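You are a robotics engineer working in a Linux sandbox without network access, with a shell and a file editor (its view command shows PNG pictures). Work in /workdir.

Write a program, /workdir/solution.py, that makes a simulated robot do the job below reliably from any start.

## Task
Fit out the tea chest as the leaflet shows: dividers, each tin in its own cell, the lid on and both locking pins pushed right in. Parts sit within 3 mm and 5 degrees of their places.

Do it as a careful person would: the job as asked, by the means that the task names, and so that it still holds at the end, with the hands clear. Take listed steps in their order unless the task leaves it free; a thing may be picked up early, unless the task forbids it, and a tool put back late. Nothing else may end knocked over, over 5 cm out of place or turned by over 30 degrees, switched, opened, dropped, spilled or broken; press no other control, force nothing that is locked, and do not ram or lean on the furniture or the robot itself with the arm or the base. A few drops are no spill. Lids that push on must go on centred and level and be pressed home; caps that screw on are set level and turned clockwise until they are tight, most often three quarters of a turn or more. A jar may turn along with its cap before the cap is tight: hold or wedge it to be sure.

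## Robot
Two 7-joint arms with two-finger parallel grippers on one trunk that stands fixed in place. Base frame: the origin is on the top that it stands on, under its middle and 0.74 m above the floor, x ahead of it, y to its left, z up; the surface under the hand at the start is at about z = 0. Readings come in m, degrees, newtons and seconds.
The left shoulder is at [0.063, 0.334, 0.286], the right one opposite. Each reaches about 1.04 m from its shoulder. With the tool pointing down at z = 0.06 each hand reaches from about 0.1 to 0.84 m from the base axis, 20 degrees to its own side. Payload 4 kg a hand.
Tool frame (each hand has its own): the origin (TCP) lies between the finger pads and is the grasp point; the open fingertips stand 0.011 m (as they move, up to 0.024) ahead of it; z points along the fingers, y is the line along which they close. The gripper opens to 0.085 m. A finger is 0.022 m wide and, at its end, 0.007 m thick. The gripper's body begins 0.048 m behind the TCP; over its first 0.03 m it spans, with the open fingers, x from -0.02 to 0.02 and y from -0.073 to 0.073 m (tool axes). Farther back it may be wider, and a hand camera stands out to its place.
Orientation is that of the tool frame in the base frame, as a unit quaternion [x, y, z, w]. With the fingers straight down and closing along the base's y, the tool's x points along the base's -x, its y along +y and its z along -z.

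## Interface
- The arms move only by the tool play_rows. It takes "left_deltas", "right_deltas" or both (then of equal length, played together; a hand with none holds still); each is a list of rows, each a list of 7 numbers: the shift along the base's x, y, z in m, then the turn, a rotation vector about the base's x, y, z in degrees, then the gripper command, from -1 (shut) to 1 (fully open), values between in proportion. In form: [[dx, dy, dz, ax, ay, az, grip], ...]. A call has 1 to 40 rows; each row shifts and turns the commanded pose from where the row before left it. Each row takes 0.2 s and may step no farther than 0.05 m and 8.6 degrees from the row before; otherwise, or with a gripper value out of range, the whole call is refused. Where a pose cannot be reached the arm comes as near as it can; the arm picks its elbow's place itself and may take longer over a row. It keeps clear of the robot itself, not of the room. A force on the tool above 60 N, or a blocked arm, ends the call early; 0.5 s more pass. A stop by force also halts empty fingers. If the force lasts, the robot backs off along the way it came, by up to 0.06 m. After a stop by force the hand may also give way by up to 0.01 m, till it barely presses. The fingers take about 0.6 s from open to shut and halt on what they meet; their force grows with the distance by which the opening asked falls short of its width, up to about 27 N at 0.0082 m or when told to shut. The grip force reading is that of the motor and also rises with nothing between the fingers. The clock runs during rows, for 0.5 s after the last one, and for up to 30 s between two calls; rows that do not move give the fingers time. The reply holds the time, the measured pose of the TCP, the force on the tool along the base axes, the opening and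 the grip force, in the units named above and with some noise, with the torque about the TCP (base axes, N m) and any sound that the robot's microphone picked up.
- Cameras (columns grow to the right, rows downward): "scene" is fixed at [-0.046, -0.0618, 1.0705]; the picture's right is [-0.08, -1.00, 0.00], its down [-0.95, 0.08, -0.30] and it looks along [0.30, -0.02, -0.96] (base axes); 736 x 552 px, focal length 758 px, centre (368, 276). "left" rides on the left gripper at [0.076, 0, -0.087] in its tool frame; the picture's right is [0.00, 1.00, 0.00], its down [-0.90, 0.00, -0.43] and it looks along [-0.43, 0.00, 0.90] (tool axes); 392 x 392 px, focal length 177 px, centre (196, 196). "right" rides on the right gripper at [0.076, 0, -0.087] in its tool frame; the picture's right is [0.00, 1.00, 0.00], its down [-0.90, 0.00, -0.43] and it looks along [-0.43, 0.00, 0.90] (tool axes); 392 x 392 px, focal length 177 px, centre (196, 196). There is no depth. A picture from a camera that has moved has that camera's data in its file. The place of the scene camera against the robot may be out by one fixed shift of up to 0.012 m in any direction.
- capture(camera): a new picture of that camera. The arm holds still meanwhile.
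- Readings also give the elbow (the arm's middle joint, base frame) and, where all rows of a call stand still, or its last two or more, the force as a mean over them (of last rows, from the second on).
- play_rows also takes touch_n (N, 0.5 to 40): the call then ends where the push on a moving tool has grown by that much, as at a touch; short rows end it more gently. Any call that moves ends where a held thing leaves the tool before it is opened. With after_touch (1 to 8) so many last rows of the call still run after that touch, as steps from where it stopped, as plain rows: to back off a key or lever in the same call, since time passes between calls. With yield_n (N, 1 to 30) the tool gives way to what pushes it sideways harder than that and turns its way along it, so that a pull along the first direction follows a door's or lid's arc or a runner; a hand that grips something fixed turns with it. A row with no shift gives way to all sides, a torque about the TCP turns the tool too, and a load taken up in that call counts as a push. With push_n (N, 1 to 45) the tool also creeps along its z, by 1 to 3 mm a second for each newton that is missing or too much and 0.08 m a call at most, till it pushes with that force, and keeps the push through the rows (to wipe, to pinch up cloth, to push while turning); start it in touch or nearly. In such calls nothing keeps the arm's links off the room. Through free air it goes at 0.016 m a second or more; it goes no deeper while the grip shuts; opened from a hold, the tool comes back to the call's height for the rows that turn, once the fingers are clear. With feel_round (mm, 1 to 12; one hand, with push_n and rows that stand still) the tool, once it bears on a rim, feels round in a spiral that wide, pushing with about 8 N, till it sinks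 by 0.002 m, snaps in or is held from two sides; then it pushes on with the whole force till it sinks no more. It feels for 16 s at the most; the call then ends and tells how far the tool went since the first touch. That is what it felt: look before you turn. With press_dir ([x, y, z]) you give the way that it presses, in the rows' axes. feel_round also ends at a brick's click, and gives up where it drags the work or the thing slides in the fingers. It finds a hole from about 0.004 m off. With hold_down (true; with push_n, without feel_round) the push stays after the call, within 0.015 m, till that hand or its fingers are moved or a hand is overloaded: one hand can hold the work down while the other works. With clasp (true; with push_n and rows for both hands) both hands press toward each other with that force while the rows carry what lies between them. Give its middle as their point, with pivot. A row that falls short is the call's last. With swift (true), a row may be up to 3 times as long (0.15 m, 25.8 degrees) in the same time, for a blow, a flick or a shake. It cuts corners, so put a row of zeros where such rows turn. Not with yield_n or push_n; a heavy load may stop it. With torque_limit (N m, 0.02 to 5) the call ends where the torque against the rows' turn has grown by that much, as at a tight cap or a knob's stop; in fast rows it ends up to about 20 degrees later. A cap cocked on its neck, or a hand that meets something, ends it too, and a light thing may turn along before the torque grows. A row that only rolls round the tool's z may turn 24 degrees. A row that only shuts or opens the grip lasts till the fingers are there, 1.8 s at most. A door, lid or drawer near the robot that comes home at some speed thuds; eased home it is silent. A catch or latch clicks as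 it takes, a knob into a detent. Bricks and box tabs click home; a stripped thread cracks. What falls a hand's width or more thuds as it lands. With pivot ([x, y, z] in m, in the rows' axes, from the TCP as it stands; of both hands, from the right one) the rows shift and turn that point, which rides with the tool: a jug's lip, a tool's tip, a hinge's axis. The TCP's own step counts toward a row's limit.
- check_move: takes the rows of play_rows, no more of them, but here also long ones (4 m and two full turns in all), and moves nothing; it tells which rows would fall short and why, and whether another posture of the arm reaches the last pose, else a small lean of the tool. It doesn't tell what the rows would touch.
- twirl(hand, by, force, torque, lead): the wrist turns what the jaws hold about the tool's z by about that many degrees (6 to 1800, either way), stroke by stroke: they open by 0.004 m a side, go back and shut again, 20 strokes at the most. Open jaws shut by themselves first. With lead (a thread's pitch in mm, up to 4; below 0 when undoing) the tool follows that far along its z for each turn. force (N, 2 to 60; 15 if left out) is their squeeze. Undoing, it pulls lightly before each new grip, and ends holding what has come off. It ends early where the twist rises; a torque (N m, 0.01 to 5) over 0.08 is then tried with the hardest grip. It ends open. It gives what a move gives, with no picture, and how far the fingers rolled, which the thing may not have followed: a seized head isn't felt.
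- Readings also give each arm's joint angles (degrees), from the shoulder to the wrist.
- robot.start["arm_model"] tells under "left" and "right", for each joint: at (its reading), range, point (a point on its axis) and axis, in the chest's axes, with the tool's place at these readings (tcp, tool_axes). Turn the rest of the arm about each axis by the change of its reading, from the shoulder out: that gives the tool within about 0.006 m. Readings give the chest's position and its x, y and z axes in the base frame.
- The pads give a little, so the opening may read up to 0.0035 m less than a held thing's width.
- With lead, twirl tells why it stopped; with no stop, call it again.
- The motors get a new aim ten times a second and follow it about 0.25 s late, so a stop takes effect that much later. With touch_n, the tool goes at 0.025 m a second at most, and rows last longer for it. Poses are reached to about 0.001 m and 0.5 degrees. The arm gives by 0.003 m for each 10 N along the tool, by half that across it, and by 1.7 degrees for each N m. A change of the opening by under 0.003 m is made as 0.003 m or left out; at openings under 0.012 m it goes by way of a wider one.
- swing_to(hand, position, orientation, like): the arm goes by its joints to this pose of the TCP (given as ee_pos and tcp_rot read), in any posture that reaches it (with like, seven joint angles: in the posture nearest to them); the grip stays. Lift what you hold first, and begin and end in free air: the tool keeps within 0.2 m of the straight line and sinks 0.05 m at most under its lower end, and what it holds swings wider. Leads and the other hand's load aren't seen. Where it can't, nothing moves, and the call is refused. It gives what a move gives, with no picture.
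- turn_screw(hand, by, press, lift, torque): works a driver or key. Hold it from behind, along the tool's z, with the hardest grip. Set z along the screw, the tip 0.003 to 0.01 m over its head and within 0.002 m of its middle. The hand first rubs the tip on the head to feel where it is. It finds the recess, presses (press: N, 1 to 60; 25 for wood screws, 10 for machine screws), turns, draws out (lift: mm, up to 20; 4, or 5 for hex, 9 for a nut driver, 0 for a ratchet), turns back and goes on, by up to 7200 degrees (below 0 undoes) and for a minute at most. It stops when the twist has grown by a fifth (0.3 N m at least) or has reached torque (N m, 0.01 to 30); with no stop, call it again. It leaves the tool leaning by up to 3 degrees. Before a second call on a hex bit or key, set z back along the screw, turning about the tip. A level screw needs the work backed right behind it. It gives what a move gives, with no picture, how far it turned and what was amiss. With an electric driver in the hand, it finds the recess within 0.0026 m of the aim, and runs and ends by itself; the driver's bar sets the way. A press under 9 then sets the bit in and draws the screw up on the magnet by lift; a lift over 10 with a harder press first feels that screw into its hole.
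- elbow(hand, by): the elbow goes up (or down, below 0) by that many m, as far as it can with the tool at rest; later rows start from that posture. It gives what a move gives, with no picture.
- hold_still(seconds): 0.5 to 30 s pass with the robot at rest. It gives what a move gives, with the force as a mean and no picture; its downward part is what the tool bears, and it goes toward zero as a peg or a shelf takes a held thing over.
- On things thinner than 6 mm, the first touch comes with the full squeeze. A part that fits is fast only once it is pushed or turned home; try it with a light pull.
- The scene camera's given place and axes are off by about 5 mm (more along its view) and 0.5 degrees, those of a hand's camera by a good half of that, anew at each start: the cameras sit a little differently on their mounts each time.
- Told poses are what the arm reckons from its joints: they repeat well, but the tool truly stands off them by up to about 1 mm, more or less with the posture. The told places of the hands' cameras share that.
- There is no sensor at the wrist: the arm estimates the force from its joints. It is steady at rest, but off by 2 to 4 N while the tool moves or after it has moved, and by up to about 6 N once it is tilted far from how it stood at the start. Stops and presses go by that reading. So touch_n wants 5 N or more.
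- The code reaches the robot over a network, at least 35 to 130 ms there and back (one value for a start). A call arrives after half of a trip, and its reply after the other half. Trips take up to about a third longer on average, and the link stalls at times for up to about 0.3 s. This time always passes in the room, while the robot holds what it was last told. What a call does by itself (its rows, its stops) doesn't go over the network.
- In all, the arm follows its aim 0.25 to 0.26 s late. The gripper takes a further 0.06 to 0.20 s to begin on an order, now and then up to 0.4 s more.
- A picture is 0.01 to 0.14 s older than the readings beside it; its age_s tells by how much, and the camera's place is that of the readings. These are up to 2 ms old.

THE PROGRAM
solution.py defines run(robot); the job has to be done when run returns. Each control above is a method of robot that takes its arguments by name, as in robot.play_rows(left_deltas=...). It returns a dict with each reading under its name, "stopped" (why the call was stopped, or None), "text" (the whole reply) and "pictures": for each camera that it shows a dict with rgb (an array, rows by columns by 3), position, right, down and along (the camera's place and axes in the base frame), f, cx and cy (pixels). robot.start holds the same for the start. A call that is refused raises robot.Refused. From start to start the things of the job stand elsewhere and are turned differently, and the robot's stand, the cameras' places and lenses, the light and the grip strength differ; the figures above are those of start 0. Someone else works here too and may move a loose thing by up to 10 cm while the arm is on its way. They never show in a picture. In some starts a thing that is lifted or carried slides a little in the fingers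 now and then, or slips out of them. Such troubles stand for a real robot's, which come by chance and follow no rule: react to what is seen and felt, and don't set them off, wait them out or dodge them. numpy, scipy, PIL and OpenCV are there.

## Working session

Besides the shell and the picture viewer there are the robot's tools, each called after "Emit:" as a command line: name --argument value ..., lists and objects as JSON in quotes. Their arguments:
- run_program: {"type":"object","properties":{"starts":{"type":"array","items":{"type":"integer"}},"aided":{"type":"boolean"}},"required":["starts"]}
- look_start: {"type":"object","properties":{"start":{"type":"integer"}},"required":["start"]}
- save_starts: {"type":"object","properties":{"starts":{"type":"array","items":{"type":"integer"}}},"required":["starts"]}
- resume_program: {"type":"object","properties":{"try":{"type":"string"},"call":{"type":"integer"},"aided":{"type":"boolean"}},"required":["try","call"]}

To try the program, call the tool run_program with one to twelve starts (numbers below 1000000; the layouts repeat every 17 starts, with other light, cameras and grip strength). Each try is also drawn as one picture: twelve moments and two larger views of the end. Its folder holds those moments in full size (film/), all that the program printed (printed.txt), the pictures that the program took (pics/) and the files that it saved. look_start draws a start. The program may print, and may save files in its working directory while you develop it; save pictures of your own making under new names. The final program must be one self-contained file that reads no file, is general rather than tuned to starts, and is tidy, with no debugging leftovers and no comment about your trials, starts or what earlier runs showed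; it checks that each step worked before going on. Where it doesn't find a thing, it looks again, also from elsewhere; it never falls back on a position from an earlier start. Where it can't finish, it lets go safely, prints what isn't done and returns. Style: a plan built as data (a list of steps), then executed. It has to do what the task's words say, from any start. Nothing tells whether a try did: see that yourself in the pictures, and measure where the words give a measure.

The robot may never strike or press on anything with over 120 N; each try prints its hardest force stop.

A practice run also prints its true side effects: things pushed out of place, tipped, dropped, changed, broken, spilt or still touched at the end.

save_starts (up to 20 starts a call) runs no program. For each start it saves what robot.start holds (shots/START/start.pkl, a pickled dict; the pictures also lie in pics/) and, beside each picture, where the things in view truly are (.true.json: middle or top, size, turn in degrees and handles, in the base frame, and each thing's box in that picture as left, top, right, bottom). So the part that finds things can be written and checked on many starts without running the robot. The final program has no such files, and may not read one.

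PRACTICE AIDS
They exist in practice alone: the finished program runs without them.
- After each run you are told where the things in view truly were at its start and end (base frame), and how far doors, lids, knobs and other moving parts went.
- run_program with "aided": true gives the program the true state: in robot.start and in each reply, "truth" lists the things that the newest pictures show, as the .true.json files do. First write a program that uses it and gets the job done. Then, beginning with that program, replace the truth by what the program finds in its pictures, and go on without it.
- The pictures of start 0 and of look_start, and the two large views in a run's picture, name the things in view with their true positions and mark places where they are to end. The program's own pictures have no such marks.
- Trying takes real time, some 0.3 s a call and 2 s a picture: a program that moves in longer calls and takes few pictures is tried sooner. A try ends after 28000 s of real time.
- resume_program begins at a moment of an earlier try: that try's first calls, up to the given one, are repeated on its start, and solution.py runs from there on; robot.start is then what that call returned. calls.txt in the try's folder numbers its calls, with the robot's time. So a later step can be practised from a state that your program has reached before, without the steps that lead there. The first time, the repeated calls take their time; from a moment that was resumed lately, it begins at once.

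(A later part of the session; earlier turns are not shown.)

Emit:
run_program --starts '[1,2,4,6,8,10,13,16]' --aided true

```text
start 1: the program ran to its end; ended at 265 s after 121 calls; force stops 0; side effects: none; picture: runs/005_start1/film.png
truly, at the start (base frame, m): long divider middle [0.235, -0.213, 0.029], turned -87.0 degrees; short divider middle [0.325, -0.209, 0.029], turned -87.0 degrees; long divider middle [0.28, -0.211, 0.029], turned -87.0 degrees; short divider middle [0.37, -0.207, 0.029], turned -87.0 degrees; red tea tin middle [0.452, -0.373, 0.041], turned -111.0 degrees; blue tea tin middle [0.321, 0.226, 0.041], turned -86.0 degrees; yellow tea tin middle [0.332, -0.352, 0.041], turned -87.0 degrees; green tea tin middle [0.204, 0.25, 0.037], turned 21.0 degrees; black tea tin middle [0.252, -0.356, 0.041], turned -87.0 degrees; orange tea tin middle [0.249, 0.327, 0.041], turned -86.0 degrees; purple tea tin middle [0.459, 0.211, 0.041], turned 12.0 degrees; white tea tin middle [0.163, 0.35, 0.032], turned 152.0 degrees; pink tea tin middle [0.397, 0.185, 0.037], turned -58.0 degrees; chest lid middle [0.382, 0.375, 0.044], turned -86.0 degrees; locking pin middle [0.423, -0.172, 0.019], turned 93.0 degrees; locking pin middle [0.426, -0.23, 0.019], turned -87.0 degrees
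truly, at the end (base frame, m): long divider middle [0.235, -0.213, 0.029], turned -87.0 degrees; short divider middle [0.325, -0.209, 0.029], turned -87.0 degrees; long divider middle [0.28, -0.211, 0.029], turned -87.0 degrees; short divider middle [0.37, -0.207, 0.029], turned -87.0 degrees; red tea tin middle [0.452, -0.373, 0.041], turned -111.0 degrees; blue tea tin middle [0.321, 0.226, 0.041], turned -86.0 degrees; yellow tea tin middle [0.332, -0.352, 0.041], turned -87.0 degrees; green tea tin middle [0.204, 0.25, 0.037], turned 21.0 degrees; black tea tin middle [0.252, -0.356, 0.041], turned -87.0 degrees; orange tea tin middle [0.249, 0.327, 0.041], turned -86.0 degrees; purple tea tin middle [0.459, 0.211, 0.041], turned 12.0 degrees; white tea tin middle [0.163, 0.35, 0.032], turned 152.0 degrees; pink tea tin middle [0.397, 0.185, 0.037], turned -58.0 degrees; chest lid middle [0.382, 0.375, 0.044], turned -86.0 degrees; locking pin middle [0.423, -0.172, 0.019], turned 93.0 degrees; locking pin middle [0.426, -0.23, 0.019], turned -87.0 degrees
2 err [0.0004 0.2068] t 229.1 3.0
right at [ 0.285 -0.367  0.143] q [ 11.  15.   0. 131.  20.  50.  64.] dq 1.6 err [2.000e-04 3.322e-01] t 240.3 7.5
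right at [ 0.305 -0.304  0.151] q [ 52.  18.   0. 141.  49.  50.  87.] dq 1.4 err [0.0006 0.2399] t 243.0 1.8
right at [ 0.328 -0.247  0.122] q [ 17.  15.   0. 132.  -0.  34. 133.] dq 0.8 err [0.0004 0.1475] t 247.2 2.1
right at [ 0.313 -0.203  0.125] q [ 47.  18.   0. 130.  30.  41.  49.] dq 0.6 err [3.00e-04 3.12e-01] t 253.5 3.4
right at [ 0.355 -0.215  0.125] q [ 40.  21.   0. 127.  31.  41.  55.] dq 1.1 err [4.000e-04 4.164e-01] t 254.7 0.8
right at [ 0.384 -0.25   0.125] q [ 24.  29.   0. 109.  14.  58.  27.] dq 0.1 err [0.0006 0.1274] t 257.0 1.5
right at [ 0.384 -0.276  0.121] q [  9.  20.   0. 124.  -0.  37.  51.] dq 2.8 err [0.0002 0.1525] t 259.1 1.3
right at [ 0.418 -0.216  0.125] q [ 26.  34.   0. 100.  12.  63.  26.] dq 0.3 err [0.0005 0.2133] t 261.3 1.5
park right True [  1.  -12.1   0.8  50.2   0.   61.8  26.4] 264.4
ok                                                                                                                                                                                                                                                                                                                                                                                                                                                                                                                                                                                                                                                                                                                                                                                                                                                                                                                                                                                                                                                                                                                                                                                                                                                                                                                                                                                                                                                                                                                                                            .

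start 2: the program ran to its end; ended at 289 s after 126 calls; force stops 0; side effects: none; picture: runs/005_start2/film.png
truly, at the start (base frame, m): long divider middle [0.267, -0.139, 0.029], turned -98.0 degrees; short divider middle [0.356, -0.151, 0.029], turned -98.0 degrees; long divider middle [0.312, -0.145, 0.029], turned -98.0 degrees; short divider middle [0.401, -0.157, 0.029], turned -98.0 degrees; red tea tin middle [0.494, -0.37, 0.019], turned 84.0 degrees; blue tea tin middle [0.318, 0.286, 0.041], turned -12.0 degrees; yellow tea tin middle [0.356, -0.347, 0.038], turned 131.0 degrees; green tea tin middle [0.158, 0.295, 0.032], turned 44.0 degrees; black tea tin middle [0.194, -0.266, 0.036], turned -147.0 degrees; orange tea tin middle [0.259, 0.401, 0.041], turned -2.0 degrees; purple tea tin middle [0.468, 0.281, 0.041], turned -88.0 degrees; white tea tin middle [0.255, 0.498, 0.041], turned 84.0 degrees; pink tea tin middle [0.403, 0.28, 0.041], turned -88.0 degrees; chest lid middle [0.424, 0.46, 0.044], turned -70.0 degrees; locking pin middle [0.46, -0.133, 0.019], turned 82.0 degrees; locking pin middle [0.452, -0.191, 0.019], turned -98.0 degrees
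truly, at the end (base frame, m): long divider middle [0.267, -0.139, 0.029], turned -98.0 degrees; short divider middle [0.356, -0.151, 0.029], turned -98.0 degrees; long divider middle [0.312, -0.145, 0.029], turned -98.0 degrees; short divider middle [0.401, -0.157, 0.029], turned -98.0 degrees; red tea tin middle [0.494, -0.37, 0.019], turned 84.0 degrees; blue tea tin middle [0.318, 0.286, 0.041], turned -12.0 degrees; yellow tea tin middle [0.356, -0.347, 0.038], turned 131.0 degrees; green tea tin middle [0.158, 0.295, 0.032], turned 44.0 degrees; black tea tin middle [0.194, -0.266, 0.036], turned -147.0 degrees; orange tea tin middle [0.259, 0.401, 0.041], turned -2.0 degrees; purple tea tin middle [0.468, 0.281, 0.041], turned -88.0 degrees; white tea tin middle [0.255, 0.498, 0.041], turned 84.0 degrees; pink tea tin middle [0.403, 0.28, 0.041], turned -88.0 degrees; chest lid middle [0.424, 0.46, 0.044], turned -70.0 degrees; locking pin middle [0.46, -0.133, 0.019], turned 82.0 degrees; locking pin middle [0.452, -0.191, 0.019], turned -98.0 degrees
err [0.0005 0.261 ] t 236.4 2.5
right at [ 0.242 -0.214  0.151] q [ 73.  22.   0. 132.  32.  58.  82.] dq 2.9 err [2.00e-04 2.64e-01] t 246.9 6.8
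right at [ 0.207 -0.265  0.149] q [-23.  19.   0. 138. -26.  58. -76.] dq 1.9 err [0.0005 0.2159] t 257.8 3.7
right at [ 0.295 -0.072  0.122] q [  48.   21.    0.  120.   -0.   38. -137.] dq 1.7 err [0.0008 0.3032] t 263.7 2.1
right at [ 0.291 -0.142  0.125] q [ 18.  19.   0. 130. -31.  40. -53.] dq 0.9 err [0.0004 0.3536] t 270.1 3.3
right at [ 0.346 -0.083  0.121] q [  41.   24.    0.  115.   -0.   41. -101.] dq 1.5 err [0.0005 0.2744] t 273.4 2.4
right at [ 0.381 -0.142  0.125] q [ 14.  27.   0. 115. -27.  47. -55.] dq 1.0 err [0.0004 0.3617] t 277.7 2.1
right at [ 0.416 -0.082  0.121] q [ 35.  30.  -0. 105.  -0.  46. -95.] dq 1.3 err [0.001  0.2292] t 281.6 2.0
right at [ 0.451 -0.143  0.125] q [ 12.  33.   0. 102. -24.  54. -56.] dq 0.3 err [0.0004 0.1921] t 285.5 1.9
park right True [  1.1 -11.9   0.3  49.6   1.   62.4 -57.2] 289.3
ok                                                                                                                                                                                                                                                                                                                                                                                                                                                                                                                                                                                                                                                                                                                                                                                                                                                                                                                                                                                                                                                                                                                                                                                                                                                                                                                                                                                                                                                                                                                                                            .

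start 4: the program ran to its end; ended at 295 s after 124 calls; force stops 0; side effects: none; picture: runs/005_start4/film.png
truly, at the start (base frame, m): long divider middle [0.186, -0.259, 0.029], turned -87.0 degrees; short divider middle [0.276, -0.255, 0.029], turned -87.0 degrees; long divider middle [0.231, -0.257, 0.029], turned -87.0 degrees; short divider middle [0.321, -0.252, 0.029], turned -87.0 degrees; red tea tin middle [0.389, -0.397, 0.041], turned -60.0 degrees; blue tea tin middle [0.259, 0.158, 0.041], turned 28.0 degrees; yellow tea tin middle [0.283, -0.397, 0.041], turned -87.0 degrees; green tea tin middle [0.083, 0.163, 0.032], turned -160.0 degrees; black tea tin middle [0.136, -0.409, 0.036], turned 20.0 degrees; orange tea tin middle [0.154, 0.277, 0.036], turned -159.0 degrees; purple tea tin middle [0.417, 0.13, 0.041], turned -146.0 degrees; white tea tin middle [0.046, 0.232, 0.032], turned -71.0 degrees; pink tea tin middle [0.339, 0.155, 0.041], turned -90.0 degrees; chest lid middle [0.344, 0.3, 0.044], turned -90.0 degrees; locking pin middle [0.374, -0.218, 0.019], turned 93.0 degrees; locking pin middle [0.377, -0.276, 0.019], turned -87.0 degrees
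truly, at the end (base frame, m): long divider middle [0.186, -0.259, 0.029], turned -87.0 degrees; short divider middle [0.276, -0.255, 0.029], turned -87.0 degrees; long divider middle [0.231, -0.257, 0.029], turned -87.0 degrees; short divider middle [0.321, -0.252, 0.029], turned -87.0 degrees; red tea tin middle [0.389, -0.397, 0.041], turned -60.0 degrees; blue tea tin middle [0.259, 0.158, 0.041], turned 28.0 degrees; yellow tea tin middle [0.283, -0.397, 0.041], turned -87.0 degrees; green tea tin middle [0.129, 0.102, 0.032], turned -159.0 degrees; black tea tin middle [0.136, -0.409, 0.036], turned 20.0 degrees; orange tea tin middle [0.154, 0.277, 0.036], turned -159.0 degrees; purple tea tin middle [0.417, 0.13, 0.041], turned -146.0 degrees; white tea tin middle [0.046, 0.232, 0.032], turned -71.0 degrees; pink tea tin middle [0.339, 0.155, 0.041], turned -90.0 degrees; chest lid middle [0.344, 0.3, 0.044], turned -90.0 degrees; locking pin middle [0.374, -0.218, 0.019], turned 93.0 degrees; locking pin middle [0.377, -0.276, 0.019], turned -87.0 degrees
err [0.0002 0.0631] t 261.3 3.7
right at [ 0.206 -0.425  0.155] q [ 16.  18.   0. 139.  31.  57.  79.] dq 3.2 err [0.0003 0.2395] t 270.1 5.9
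right at [ 0.113 -0.426  0.16 ] q [-22.  17.   0. 137.  15.  62. -20.] dq 1.0 err [1.000e-04 2.257e-01] t 276.0 4.1
right at [ 0.191 -0.265  0.153] q [ 11.  24.   0. 126.  -7.  67. -36.] dq 0.6 err [2.000e-04 3.623e-01] t 278.3 1.7
right at [ 0.211 -0.261  0.126] q [ 38.  15.   0. 136.  10.  48.  14.] dq 0.5 err [0.0003 0.2308] t 281.8 2.4
right at [ 0.301 -0.261  0.125] q [ 28.  22.   0. 124.  13.  52.  22.] dq 2.2 err [0.0008 0.2354] t 283.3 1.2
right at [ 0.285 -0.304  0.125] q [  4.  22.   0. 124.  -2.  54.  -3.] dq 0.3 err [0.0003 0.138 ] t 285.5 1.7
right at [ 0.368 -0.256  0.125] q [ 10.  30.   0. 108.  -4.  62.  -7.] dq 1.3 err [0.0005 0.1794] t 287.2 1.1
right at [ 0.323 -0.248  0.125] q [ 29.  24.   0. 119.  13.  54.  22.] dq 1.0 err [2.000e-04 2.517e-01] t 289.6 1.7
park right True [  0.5 -11.8   0.   49.6   0.7  62.4  21.4] 294.5
ok                                                                                                                                                                                                                                                                                                                                                                                                                                                                                                                                                                                                                                                                                                                                                                                                                                                                                                                                                                                                                                                                                                                                                                                                                                                                                                                                                                                                                                                                                                                                                            .

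start 6: the program ran to its end; ended at 267 s after 123 calls; force stops 0; side effects: none; picture: runs/005_start6/film.png
truly, at the start (base frame, m): long divider middle [0.236, -0.125, 0.029], turned -86.0 degrees; short divider middle [0.325, -0.119, 0.029], turned -86.0 degrees; long divider middle [0.281, -0.122, 0.029], turned -86.0 degrees; short divider middle [0.37, -0.117, 0.029], turned -86.0 degrees; red tea tin middle [0.464, -0.31, 0.037], turned -74.0 degrees; blue tea tin middle [0.294, 0.308, 0.041], turned -171.0 degrees; yellow tea tin middle [0.334, -0.262, 0.041], turned -86.0 degrees; green tea tin middle [0.167, 0.291, 0.019], turned 109.0 degrees; black tea tin middle [0.232, -0.262, 0.041], turned 114.0 degrees; orange tea tin middle [0.21, 0.407, 0.038], turned 25.0 degrees; purple tea tin middle [0.461, 0.286, 0.041], turned 31.0 degrees; white tea tin middle [0.24, 0.594, 0.032], turned 59.0 degrees; pink tea tin middle [0.389, 0.305, 0.041], turned -90.0 degrees; chest lid middle [0.397, 0.537, 0.044], turned -96.0 degrees; locking pin middle [0.423, -0.081, 0.019], turned 94.0 degrees; locking pin middle [0.427, -0.139, 0.019], turned -86.0 degrees
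truly, at the end (base frame, m): long divider middle [0.236, -0.125, 0.029], turned -86.0 degrees; long divider middle [0.281, -0.122, 0.029], turned -86.0 degrees; short divider middle [0.37, -0.117, 0.029], turned -86.0 degrees; red tea tin middle [0.464, -0.31, 0.037], turned -74.0 degrees; blue tea tin middle [0.294, 0.308, 0.041], turned -171.0 degrees; yellow tea tin middle [0.334, -0.262, 0.041], turned -86.0 degrees; green tea tin middle [0.167, 0.291, 0.019], turned 109.0 degrees; black tea tin middle [0.232, -0.262, 0.041], turned 114.0 degrees; orange tea tin middle [0.21, 0.407, 0.038], turned 25.0 degrees; purple tea tin middle [0.461, 0.286, 0.041], turned 31.0 degrees; white tea tin middle [0.24, 0.594, 0.032], turned 59.0 degrees; pink tea tin middle [0.389, 0.305, 0.041], turned -90.0 degrees; chest lid middle [0.397, 0.537, 0.044], turned -96.0 degrees; locking pin middle [0.423, -0.081, 0.019], turned 94.0 degrees
0e-04 3.549e-01] t 225.3 0.9
right at [ 0.211 -0.263  0.135] q [ 38.  13.   0. 136.  10.  50.  75.] dq 1.9 err [0.0007 0.1615] t 228.6 2.3
right at [ 0.303 -0.263  0.139] q [ -5.  17.   0. 129. -22.  48. -98.] dq 3.2 err [0.0006 0.2313] t 238.1 6.4
right at [ 0.263 -0.044  0.122] q [  54.   22.    0.  120.   -0.   39. -144.] dq 0.5 err [0.0006 0.3438] t 241.6 2.3
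right at [ 0.295 -0.08   0.125] q [ 29.  21.   0. 125. -33.  39. -62.] dq 1.8 err [0.0006 0.246 ] t 247.7 3.1
right at [ 0.315 -0.055  0.121] q [  47.   24.    0.  116.   -0.   40. -107.] dq 1.9 err [0.0003 0.2752] t 251.6 2.6
right at [ 0.35  -0.115  0.125] q [ 20.  25.   0. 119. -29.  44. -57.] dq 0.3 err [0.0005 0.2253] t 256.0 2.2
right at [ 0.385 -0.055  0.121] q [  40.   29.    0.  106.   -0.   45. -100.] dq 1.5 err [0.0007 0.3576] t 259.8 1.9
right at [ 0.42  -0.116  0.125] q [ 16.  31.   0. 106. -25.  51. -59.] dq 0.5 err [0.0005 0.425 ] t 263.8 1.9
park right True [  0.7 -11.5   0.5  48.8   0.1  63.1 -59.1] 267.1
ok                                                                                                                                                                                                                                                                                                                                                                                                                                                                                                                                                                                                                                                                                                                                                                                                                                                                                                                                                                                                                                                                                                                                                                                                                                                                                                                                                                                                                                                                                                                                                            .

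start 8: the program ran to its end; ended at 325 s after 122 calls; force stops 0; side effects: none; picture: runs/005_start8/film.png
truly, at the start (base frame, m): long divider middle [0.163, -0.311, 0.029], turned -92.0 degrees; short divider middle [0.253, -0.314, 0.029], turned -92.0 degrees; long divider middle [0.208, -0.312, 0.029], turned -92.0 degrees; short divider middle [0.298, -0.315, 0.029], turned -92.0 degrees; red tea tin middle [0.363, -0.399, 0.041], turned 33.0 degrees; blue tea tin middle [0.224, 0.105, 0.041], turned -90.0 degrees; yellow tea tin middle [0.22, -0.491, 0.041], turned -88.0 degrees; green tea tin middle [0.146, 0.126, 0.041], turned -169.0 degrees; black tea tin middle [0.156, -0.438, 0.041], turned -146.0 degrees; orange tea tin middle [0.068, 0.221, 0.019], turned -80.0 degrees; purple tea tin middle [0.405, 0.112, 0.034], turned -70.0 degrees; white tea tin middle [0.001, 0.211, 0.032], turned -22.0 degrees; pink tea tin middle [0.294, 0.047, 0.035], turned 179.0 degrees; chest lid middle [0.294, 0.25, 0.044], turned -90.0 degrees; locking pin middle [0.354, -0.285, 0.019], turned 88.0 degrees; locking pin middle [0.352, -0.343, 0.019], turned -92.0 degrees
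truly, at the end (base frame, m): long divider middle [0.163, -0.311, 0.029], turned -92.0 degrees; short divider middle [0.253, -0.314, 0.029], turned -92.0 degrees; long divider middle [0.208, -0.312, 0.029], turned -92.0 degrees; short divider middle [0.298, -0.315, 0.029], turned -92.0 degrees; red tea tin middle [0.363, -0.399, 0.041], turned 33.0 degrees; blue tea tin middle [0.224, 0.105, 0.041], turned -90.0 degrees; yellow tea tin middle [0.22, -0.491, 0.041], turned -88.0 degrees; green tea tin middle [0.146, 0.126, 0.041], turned -169.0 degrees; black tea tin middle [0.156, -0.438, 0.041], turned -146.0 degrees; orange tea tin middle [0.068, 0.221, 0.019], turned -80.0 degrees; purple tea tin middle [0.405, 0.112, 0.034], turned -70.0 degrees; white tea tin middle [0.001, 0.211, 0.032], turned -22.0 degrees; pink tea tin middle [0.294, 0.047, 0.035], turned 179.0 degrees; chest lid middle [0.294, 0.25, 0.044], turned -90.0 degrees; locking pin middle [0.354, -0.285, 0.019], turned 88.0 degrees; locking pin middle [0.352, -0.343, 0.019], turned -92.0 degrees
.7 7.7
right at [ 0.294 -0.44   0.144] q [-35.  21.   0. 120. -10.  58. -48.] dq 0.7 err [0.0005 0.1185] t 266.5 1.2
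right at [ 0.229 -0.428  0.14 ] q [ -41.   16.    0.  130.   -8.   53. -103.] dq 2.3 err [0.0006 0.3077] t 270.2 2.5
right at [ 0.221 -0.459  0.152] q [  8.  19.   0. 138.  37.  55.  83.] dq 1.7 err [0.0006 0.3466] t 280.4 6.8
right at [ 0.183 -0.473  0.137] q [ -74.   12.    0.  138.  -20.   46. -121.] dq 6.0 err [0.0004 0.2102] t 293.6 4.9
FAIL right
FAIL right
right at [ 0.346 -0.352  0.121] q [ -5.  15.   0. 131.  -0.  34. 155.] dq 4.1 err [0.0006 0.3534] t 308.6 10.9
right at [ 0.312 -0.354  0.125] q [ 12.  20.   0. 128.  20.  48.  32.] dq 0.9 err [2.000e-04 2.931e-01] t 316.8 4.8
right at [ 0.347 -0.318  0.125] q [ 17.  24.   0. 120.  17.  52.  31.] dq 0.6 err [0.0007 0.2931] t 318.1 1.0
right at [ 0.332 -0.361  0.126] q [ -5.  26.   0. 116.   2.  58.   4.] dq 0.1 err [0.0007 0.2976] t 320.4 1.7
park right True [ -1.6 -11.7  -0.7  49.4  -1.1  62.6   4.1] 325.2
ok                                                                                                                                                                                                                                                                                                                                                                                                                                                                                                                                                                                                                                                                                                                                                                                                                                                                                                                                                                                                                                                                                                                                                                                                                                                                                                                                                                                                                                                                                                                                                            .

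start 10: the program ran to its end; ended at 270 s after 125 calls; force stops 0; side effects: none; picture: runs/005_start10/film.png
truly, at the start (base frame, m): long divider middle [0.268, -0.092, 0.029], turned -92.0 degrees; short divider middle [0.358, -0.095, 0.029], turned -92.0 degrees; long divider middle [0.313, -0.094, 0.029], turned -92.0 degrees; short divider middle [0.403, -0.097, 0.029], turned -92.0 degrees; red tea tin middle [0.45, -0.204, 0.041], turned 169.0 degrees; blue tea tin middle [0.324, 0.305, 0.041], turned -90.0 degrees; yellow tea tin middle [0.353, -0.238, 0.041], turned -92.0 degrees; green tea tin middle [0.23, 0.321, 0.041], turned 149.0 degrees; black tea tin middle [0.091, -0.205, 0.032], turned 167.0 degrees; orange tea tin middle [0.268, 0.405, 0.041], turned 14.0 degrees; purple tea tin middle [0.454, 0.305, 0.041], turned -90.0 degrees; white tea tin middle [0.205, 0.5, 0.036], turned 174.0 degrees; pink tea tin middle [0.389, 0.305, 0.041], turned -90.0 degrees; chest lid middle [0.394, 0.45, 0.044], turned -90.0 degrees; locking pin middle [0.459, -0.067, 0.019], turned 88.0 degrees; locking pin middle [0.457, -0.125, 0.019], turned -92.0 degrees
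truly, at the end (base frame, m): short divider middle [0.403, -0.097, 0.029], turned -92.0 degrees; red tea tin middle [0.45, -0.204, 0.041], turned 169.0 degrees; blue tea tin middle [0.324, 0.305, 0.041], turned -90.0 degrees; green tea tin middle [0.23, 0.321, 0.041], turned 149.0 degrees; black tea tin middle [0.091, -0.205, 0.032], turned 167.0 degrees; orange tea tin middle [0.268, 0.405, 0.041], turned 14.0 degrees; purple tea tin middle [0.454, 0.305, 0.041], turned -90.0 degrees; white tea tin middle [0.205, 0.5, 0.036], turned 174.0 degrees; pink tea tin middle [0.389, 0.305, 0.041], turned -90.0 degrees; chest lid middle [0.394, 0.45, 0.044], turned -90.0 degrees; locking pin middle [0.459, -0.067, 0.019], turned 88.0 degrees; locking pin middle [0.457, -0.125, 0.019], turned -92.0 degrees
.7 err [0.0003 0.1525] t 226.4 2.0
right at [ 0.077 -0.137  0.15 ] q [132.  19.   0. 138.  34.  55.  81.] dq 4.1 err [3.000e-04 3.216e-01] t 240.3 1.3
right at [ 0.145 -0.193  0.13 ] q [ 82.  11.   0. 141.  17.  45.  24.] dq 1.8 err [2.000e-04 2.322e-01] t 245.3 3.1
right at [ 0.333 -0.16   0.121] q [ 32.  19.   0. 125.  -0.  36.  88.] dq 2.0 err [1.000e-04 2.744e-01] t 249.4 3.0
right at [ 0.298 -0.1    0.125] q [ 60.  25.   0. 117.  23.  50.  44.] dq 0.5 err [0.0004 0.3408] t 253.6 2.2
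right at [ 0.423 -0.16   0.122] q [ 25.  27.   0. 111.  -0.  43.  95.] dq 0.6 err [3.00e-04 3.94e-01] t 258.0 2.3
right at [ 0.388 -0.1    0.125] q [ 49.  30.   0. 107.  24.  52.  54.] dq 0.6 err [0.0006 0.343 ] t 261.9 1.9
right at [ 0.455 -0.17   0.121] q [ 22.  29.   0. 106.  -0.  45.  68.] dq 0.5 err [0.0006 0.3032] t 264.1 1.6
right at [ 0.459 -0.1    0.126] q [43. 35.  0. 98. 24. 54. 62.] dq 1.2 err [0.0011 0.2578] t 266.2 1.6
park right True [  0.8 -11.8   0.6  49.5   0.1  62.5  61.1] 269.6
ok                                                                                                                                                                                                                                                                                                                                                                                                                                                                                                                                                                                                                                                                                                                                                                                                                                                                                                                                                                                                                                                                                                                                                                                                                                                                                                                                                                                                                                                                                                                                                            .

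start 13: the program ran to its end; ended at 268 s after 127 calls; force stops 0; side effects: none; picture: runs/005_start13/film.png
truly, at the start (base frame, m): long divider middle [0.25, -0.197, 0.029], turned -90.0 degrees; short divider middle [0.34, -0.196, 0.029], turned -90.0 degrees; long divider middle [0.295, -0.196, 0.029], turned -90.0 degrees; short divider middle [0.385, -0.196, 0.029], turned -90.0 degrees; red tea tin middle [0.408, -0.365, 0.041], turned -57.0 degrees; blue tea tin middle [0.318, 0.233, 0.041], turned -32.0 degrees; yellow tea tin middle [0.321, -0.35, 0.041], turned -83.0 degrees; green tea tin middle [0.203, 0.233, 0.019], turned -61.0 degrees; black tea tin middle [0.113, -0.209, 0.032], turned 55.0 degrees; orange tea tin middle [0.133, 0.247, 0.032], turned 64.0 degrees; purple tea tin middle [0.466, 0.155, 0.024], turned 92.0 degrees; white tea tin middle [0.262, 0.422, 0.041], turned -163.0 degrees; pink tea tin middle [0.41, 0.242, 0.041], turned -91.0 degrees; chest lid middle [0.418, 0.387, 0.044], turned -91.0 degrees; locking pin middle [0.44, -0.164, 0.019], turned 90.0 degrees; locking pin middle [0.44, -0.222, 0.019], turned -90.0 degrees
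truly, at the end (base frame, m): long divider middle [0.25, -0.197, 0.029], turned -90.0 degrees; short divider middle [0.34, -0.196, 0.029], turned -90.0 degrees; long divider middle [0.295, -0.196, 0.029], turned -90.0 degrees; short divider middle [0.385, -0.196, 0.029], turned -90.0 degrees; red tea tin middle [0.408, -0.365, 0.041], turned -57.0 degrees; blue tea tin middle [0.318, 0.233, 0.041], turned -32.0 degrees; yellow tea tin middle [0.321, -0.35, 0.041], turned -83.0 degrees; green tea tin middle [0.203, 0.233, 0.019], turned -61.0 degrees; black tea tin middle [0.113, -0.209, 0.032], turned 55.0 degrees; orange tea tin middle [0.133, 0.247, 0.032], turned 64.0 degrees; purple tea tin middle [0.466, 0.155, 0.024], turned 92.0 degrees; white tea tin middle [0.262, 0.422, 0.041], turned -163.0 degrees; pink tea tin middle [0.41, 0.242, 0.041], turned -91.0 degrees; chest lid middle [0.418, 0.387, 0.044], turned -91.0 degrees; locking pin middle [0.44, -0.164, 0.019], turned 90.0 degrees; locking pin middle [0.44, -0.222, 0.019], turned -90.0 degrees
 2.557e-01] t 205.8 2.2
right at [ 0.115 -0.194  0.147] q [ 29.  21.   0. 135. -20.  60. -73.] dq 0.7 err [3.000e-04 3.736e-01] t 213.5 5.6
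right at [ 0.099 -0.11   0.122] q [ 80.   9.   0. 141.  -0.  30. 160.] dq 7.0 err [0.0005 0.3016] t 227.3 8.2
right at [ 0.278 -0.12   0.121] q [  44.   17.    0.  128.   -0.   35. -134.] dq 1.1 err [0.0003 0.1985] t 242.8 12.0
right at [ 0.309 -0.156  0.125] q [ 15.  20.   0. 127. -30.  42. -51.] dq 0.5 err [3.000e-04 3.337e-01] t 248.8 3.2
right at [ 0.33  -0.13   0.121] q [ 36.  20.   0. 123.  -0.  37. -96.] dq 2.0 err [0.0004 0.2752] t 252.7 1.7
right at [ 0.365 -0.19   0.125] q [  7.  24.   0. 119. -25.  47. -48.] dq 0.3 err [0.0003 0.1968] t 257.0 2.0
right at [ 0.4   -0.13   0.121] q [ 30.  26.   0. 112.  -0.  42. -90.] dq 2.2 err [0.0006 0.2816] t 260.8 2.0
right at [ 0.435 -0.191  0.125] q [  6.  31.   0. 106. -23.  53. -51.] dq 0.4 err [2.000e-04 2.322e-01] t 264.5 1.9
park right True [  0.1 -11.8   0.1  49.6  -0.1  62.3 -50.6] 267.9
ok                                                                                                                                                                                                                                                                                                                                                                                                                                                                                                                                                                                                                                                                                                                                                                                                                                                                                                                                                                                                                                                                                                                                                                                                                                                                                                                                                                                                                                                                                                                                                            .

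start 16: the program ran to its end; ended at 276 s after 123 calls; force stops 0; side effects: none; picture: runs/005_start16/film.png
truly, at the start (base frame, m): long divider middle [0.237, -0.411, 0.029], turned -89.0 degrees; short divider middle [0.327, -0.41, 0.029], turned -89.0 degrees; long divider middle [0.282, -0.41, 0.029], turned -89.0 degrees; short divider middle [0.372, -0.409, 0.029], turned -89.0 degrees; red tea tin middle [0.421, -0.575, 0.041], turned 120.0 degrees; blue tea tin middle [0.333, -0.044, 0.038], turned -103.0 degrees; yellow tea tin middle [0.309, -0.587, 0.041], turned 179.0 degrees; green tea tin middle [0.131, 0.042, 0.032], turned -127.0 degrees; black tea tin middle [0.182, -0.514, 0.035], turned 79.0 degrees; orange tea tin middle [0.145, 0.116, 0.032], turned -13.0 degrees; purple tea tin middle [0.484, 0.02, 0.041], turned 81.0 degrees; white tea tin middle [0.137, 0.212, 0.032], turned -98.0 degrees; pink tea tin middle [0.409, 0.01, 0.041], turned -92.0 degrees; chest lid middle [0.418, 0.155, 0.044], turned -92.0 degrees; locking pin middle [0.427, -0.376, 0.019], turned 91.0 degrees; locking pin middle [0.428, -0.434, 0.019], turned -89.0 degrees
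truly, at the end (base frame, m): long divider middle [0.237, -0.411, 0.029], turned -89.0 degrees; short divider middle [0.327, -0.41, 0.029], turned -89.0 degrees; long divider middle [0.282, -0.41, 0.029], turned -89.0 degrees; short divider middle [0.372, -0.409, 0.029], turned -89.0 degrees; red tea tin middle [0.421, -0.575, 0.041], turned 120.0 degrees; blue tea tin middle [0.333, -0.044, 0.038], turned -103.0 degrees; yellow tea tin middle [0.309, -0.587, 0.041], turned 179.0 degrees; green tea tin middle [0.131, 0.042, 0.032], turned -127.0 degrees; black tea tin middle [0.182, -0.514, 0.035], turned 79.0 degrees; orange tea tin middle [0.145, 0.116, 0.032], turned -13.0 degrees; purple tea tin middle [0.484, 0.02, 0.041], turned 81.0 degrees; white tea tin middle [0.137, 0.212, 0.032], turned -98.0 degrees; pink tea tin middle [0.409, 0.01, 0.041], turned -92.0 degrees; chest lid middle [0.418, 0.155, 0.044], turned -92.0 degrees; locking pin middle [0.427, -0.376, 0.019], turned 91.0 degrees; locking pin middle [0.428, -0.434, 0.019], turned -89.0 degrees
r [0.0006 0.4251] t 238.5 2.8
right at [ 0.214 -0.54   0.137] q [-72.  19.   0. 126. -19.  51. -64.] dq 0.6 err [0.0006 0.2981] t 248.7 6.9
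right at [ 0.23  -0.463  0.131] q [ -38.    6.    0.  141.   -0.   33. -142.] dq 0.9 err [0.0005 0.2807] t 253.4 3.1
right at [ 0.331 -0.372  0.121] q [  -9.   14.    0.  133.   -0.   33. -141.] dq 1.3 err [0.0009 0.3246] t 255.6 1.7
right at [ 0.261 -0.405  0.126] q [-33.  19.   0. 129. -11.  50. -18.] dq 0.2 err [0.0005 0.262 ] t 263.9 5.0
right at [ 0.351 -0.405  0.125] q [-26.  26.   0. 115. -13.  56. -25.] dq 1.2 err [0.0005 0.128 ] t 265.6 1.4
right at [ 0.335 -0.362  0.125] q [ -5.  26.   0. 115.   2.  58.   4.] dq 0.2 err [0.0003 0.1659] t 268.0 1.7
right at [ 0.348 -0.41   0.122] q [-16.  17.   0. 129.  -0.  35.  16.] dq 0.1 err [0.0002 0.1621] t 270.1 1.7
right at [ 0.418 -0.41   0.125] q [-10.  35.   0.  98.   4.  67.   8.] dq 0.3 err [3.000e-04 3.967e-01] t 272.6 2.0
park right True [ -0.8 -12.2  -0.6  50.3  -0.2  61.7   7.9] 275.9
ok                                                                                                                                                                                                                                                                                                                                                                                                                                                                                                                                                                                                                                                                                                                                                                                                                                                                                                                                                                                                                                                                                                                                                                                                                                                                                                                                                                                                                                                                                                                                                            .
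```

```bash
cd /workdir
ls -la --time-style=full-iso runs/005_start*/log.pkl | cut -c25-; for s in 1 2 4 6 8 10 13 16; do grep -c FAIL runs/005_start$s/printed.txt; grep -h -E 'REFUSED|stopped|no route|Error' runs/005_start$s/printed.txt | cut -c1-260 | sort | uniq -c | head -4; done; stat -c '%w' runs/005_start*/solution.py
```

```text
 29611342 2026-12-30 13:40:09.982573482 +0000 runs/005_start1/log.pkl
 29628591 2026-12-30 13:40:40.830574783 +0000 runs/005_start10/log.pkl
 29636624 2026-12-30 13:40:17.326573792 +0000 runs/005_start13/log.pkl
 29620367 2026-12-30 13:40:42.578574857 +0000 runs/005_start16/log.pkl
 29172665 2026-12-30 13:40:24.042574075 +0000 runs/005_start2/log.pkl
 28704820 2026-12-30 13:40:53.574575321 +0000 runs/005_start4/log.pkl
 28240984 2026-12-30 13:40:30.786574360 +0000 runs/005_start6/log.pkl
 27313624 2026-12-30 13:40:58.794575541 +0000 runs/005_start8/log.pkl
0
1
2
3
5
      1 REFUSED swing_to it found no way there; nothing moved
0
0
0
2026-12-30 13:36:22.610563892 +0000
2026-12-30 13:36:45.818564871 +0000
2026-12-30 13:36:22.922746709 +0000
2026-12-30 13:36:45.434564855 +0000
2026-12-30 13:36:17.646563683 +0000
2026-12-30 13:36:39.370564599 +0000
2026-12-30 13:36:39.362564599 +0000
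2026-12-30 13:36:22.890563904 +0000
```

```bash
cd /workdir; ls -la . src tmp runs | head -100
```

```text
.:
total 68
drwxr-xr-x  8 agent agent  4096 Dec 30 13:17 .
drwxr-xr-x 22 root  root   4096 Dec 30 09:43 ..
drwxr-xr-x  2 agent agent  4096 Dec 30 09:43 pics
drwxr-xr-x 13 agent agent  4096 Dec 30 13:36 runs
drwxr-xr-x 19 agent agent  4096 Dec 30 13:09 shots
-rw-r--r--  1 agent agent 25427 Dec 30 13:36 solution.py
drwxr-xr-x  2 agent agent  4096 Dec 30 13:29 src
drwxr-xr-x  3 agent agent  4096 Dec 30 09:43 start0
drwxr-xr-x  2 agent agent  4096 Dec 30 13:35 tmp

runs:
total 52
drwxr-xr-x 13 agent agent 4096 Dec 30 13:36 .
drwxr-xr-x  8 agent agent 4096 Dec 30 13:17 ..
drwxr-xr-x  4 agent agent 4096 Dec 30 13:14 002_start0
drwxr-xr-x  4 agent agent 4096 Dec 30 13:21 003_start0
drwxr-xr-x  4 agent agent 4096 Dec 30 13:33 004_start0
drwxr-xr-x  4 agent agent 4096 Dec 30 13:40 005_start1
drwxr-xr-x  4 agent agent 4096 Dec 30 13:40 005_start10
drwxr-xr-x  4 agent agent 4096 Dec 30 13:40 005_start13
drwxr-xr-x  4 agent agent 4096 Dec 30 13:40 005_start16
drwxr-xr-x  4 agent agent 4096 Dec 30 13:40 005_start2
drwxr-xr-x  4 agent agent 4096 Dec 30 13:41 005_start4
drwxr-xr-x  4 agent agent 4096 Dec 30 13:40 005_start6
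drwxr-xr-x  4 agent agent 4096 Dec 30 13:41 005_start8

src:
total 40
drwxr-xr-x 2 agent agent 4096 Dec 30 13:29 .
drwxr-xr-x 8 agent agent 4096 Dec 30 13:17 ..
-rw-r--r-- 1 agent agent  657 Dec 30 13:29 a_head.py
-rw-r--r-- 1 agent agent 4025 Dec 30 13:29 b_geom.py
-rw-r--r-- 1 agent agent 2495 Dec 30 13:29 c_hand.py
-rw-r--r-- 1 agent agent 4108 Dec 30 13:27 e_kin.py
-rw-r--r-- 1 agent agent 8666 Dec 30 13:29 f_arm.py

tmp:
total 14880
drwxr-xr-x 2 agent agent    4096 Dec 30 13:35 .
drwxr-xr-x 8 agent agent    4096 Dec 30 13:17 ..
-rw-r--r-- 1 agent agent 2321233 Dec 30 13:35 a.png
-rw-r--r-- 1 agent agent 1207402 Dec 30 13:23 b.png
-rw-r--r-- 1 agent agent 1702442 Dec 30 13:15 c.png
-rw-r--r-- 1 agent agent    6481 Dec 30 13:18 fit0.py
-rw-r--r-- 1 agent agent    2031 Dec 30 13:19 fit1.py
-rw-r--r-- 1 agent agent    1597 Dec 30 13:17 geo.py
-rw-r--r-- 1 agent agent    1454 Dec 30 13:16 leaf.py
-rw-r--r-- 1 agent agent 2334236 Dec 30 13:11 m0.png
-rw-r--r-- 1 agent agent 2346260 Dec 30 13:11 m12.png
-rw-r--r-- 1 agent agent  617865 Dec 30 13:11 m16.png
-rw-r--r-- 1 agent agent 2359331 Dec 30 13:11 m4.png
-rw-r--r-- 1 agent agent 2269220 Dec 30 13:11 m8.png
-rw-r--r-- 1 agent agent     771 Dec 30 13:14 mont.py
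-rw-r--r-- 1 agent agent     747 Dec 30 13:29 rec.py
-rw-r--r-- 1 agent agent     528 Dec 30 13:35 sheet.py
-rw-r--r-- 1 agent agent     815 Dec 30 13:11 tab.py
-rw-r--r-- 1 agent agent    1568 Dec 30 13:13 x1.py
-rw-r--r-- 1 agent agent    3407 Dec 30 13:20 x2.py
-rw-r--r-- 1 agent agent    4729 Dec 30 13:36 x3.py
-rw-r--r-- 1 agent agent    1944 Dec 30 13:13 xlib.py
```

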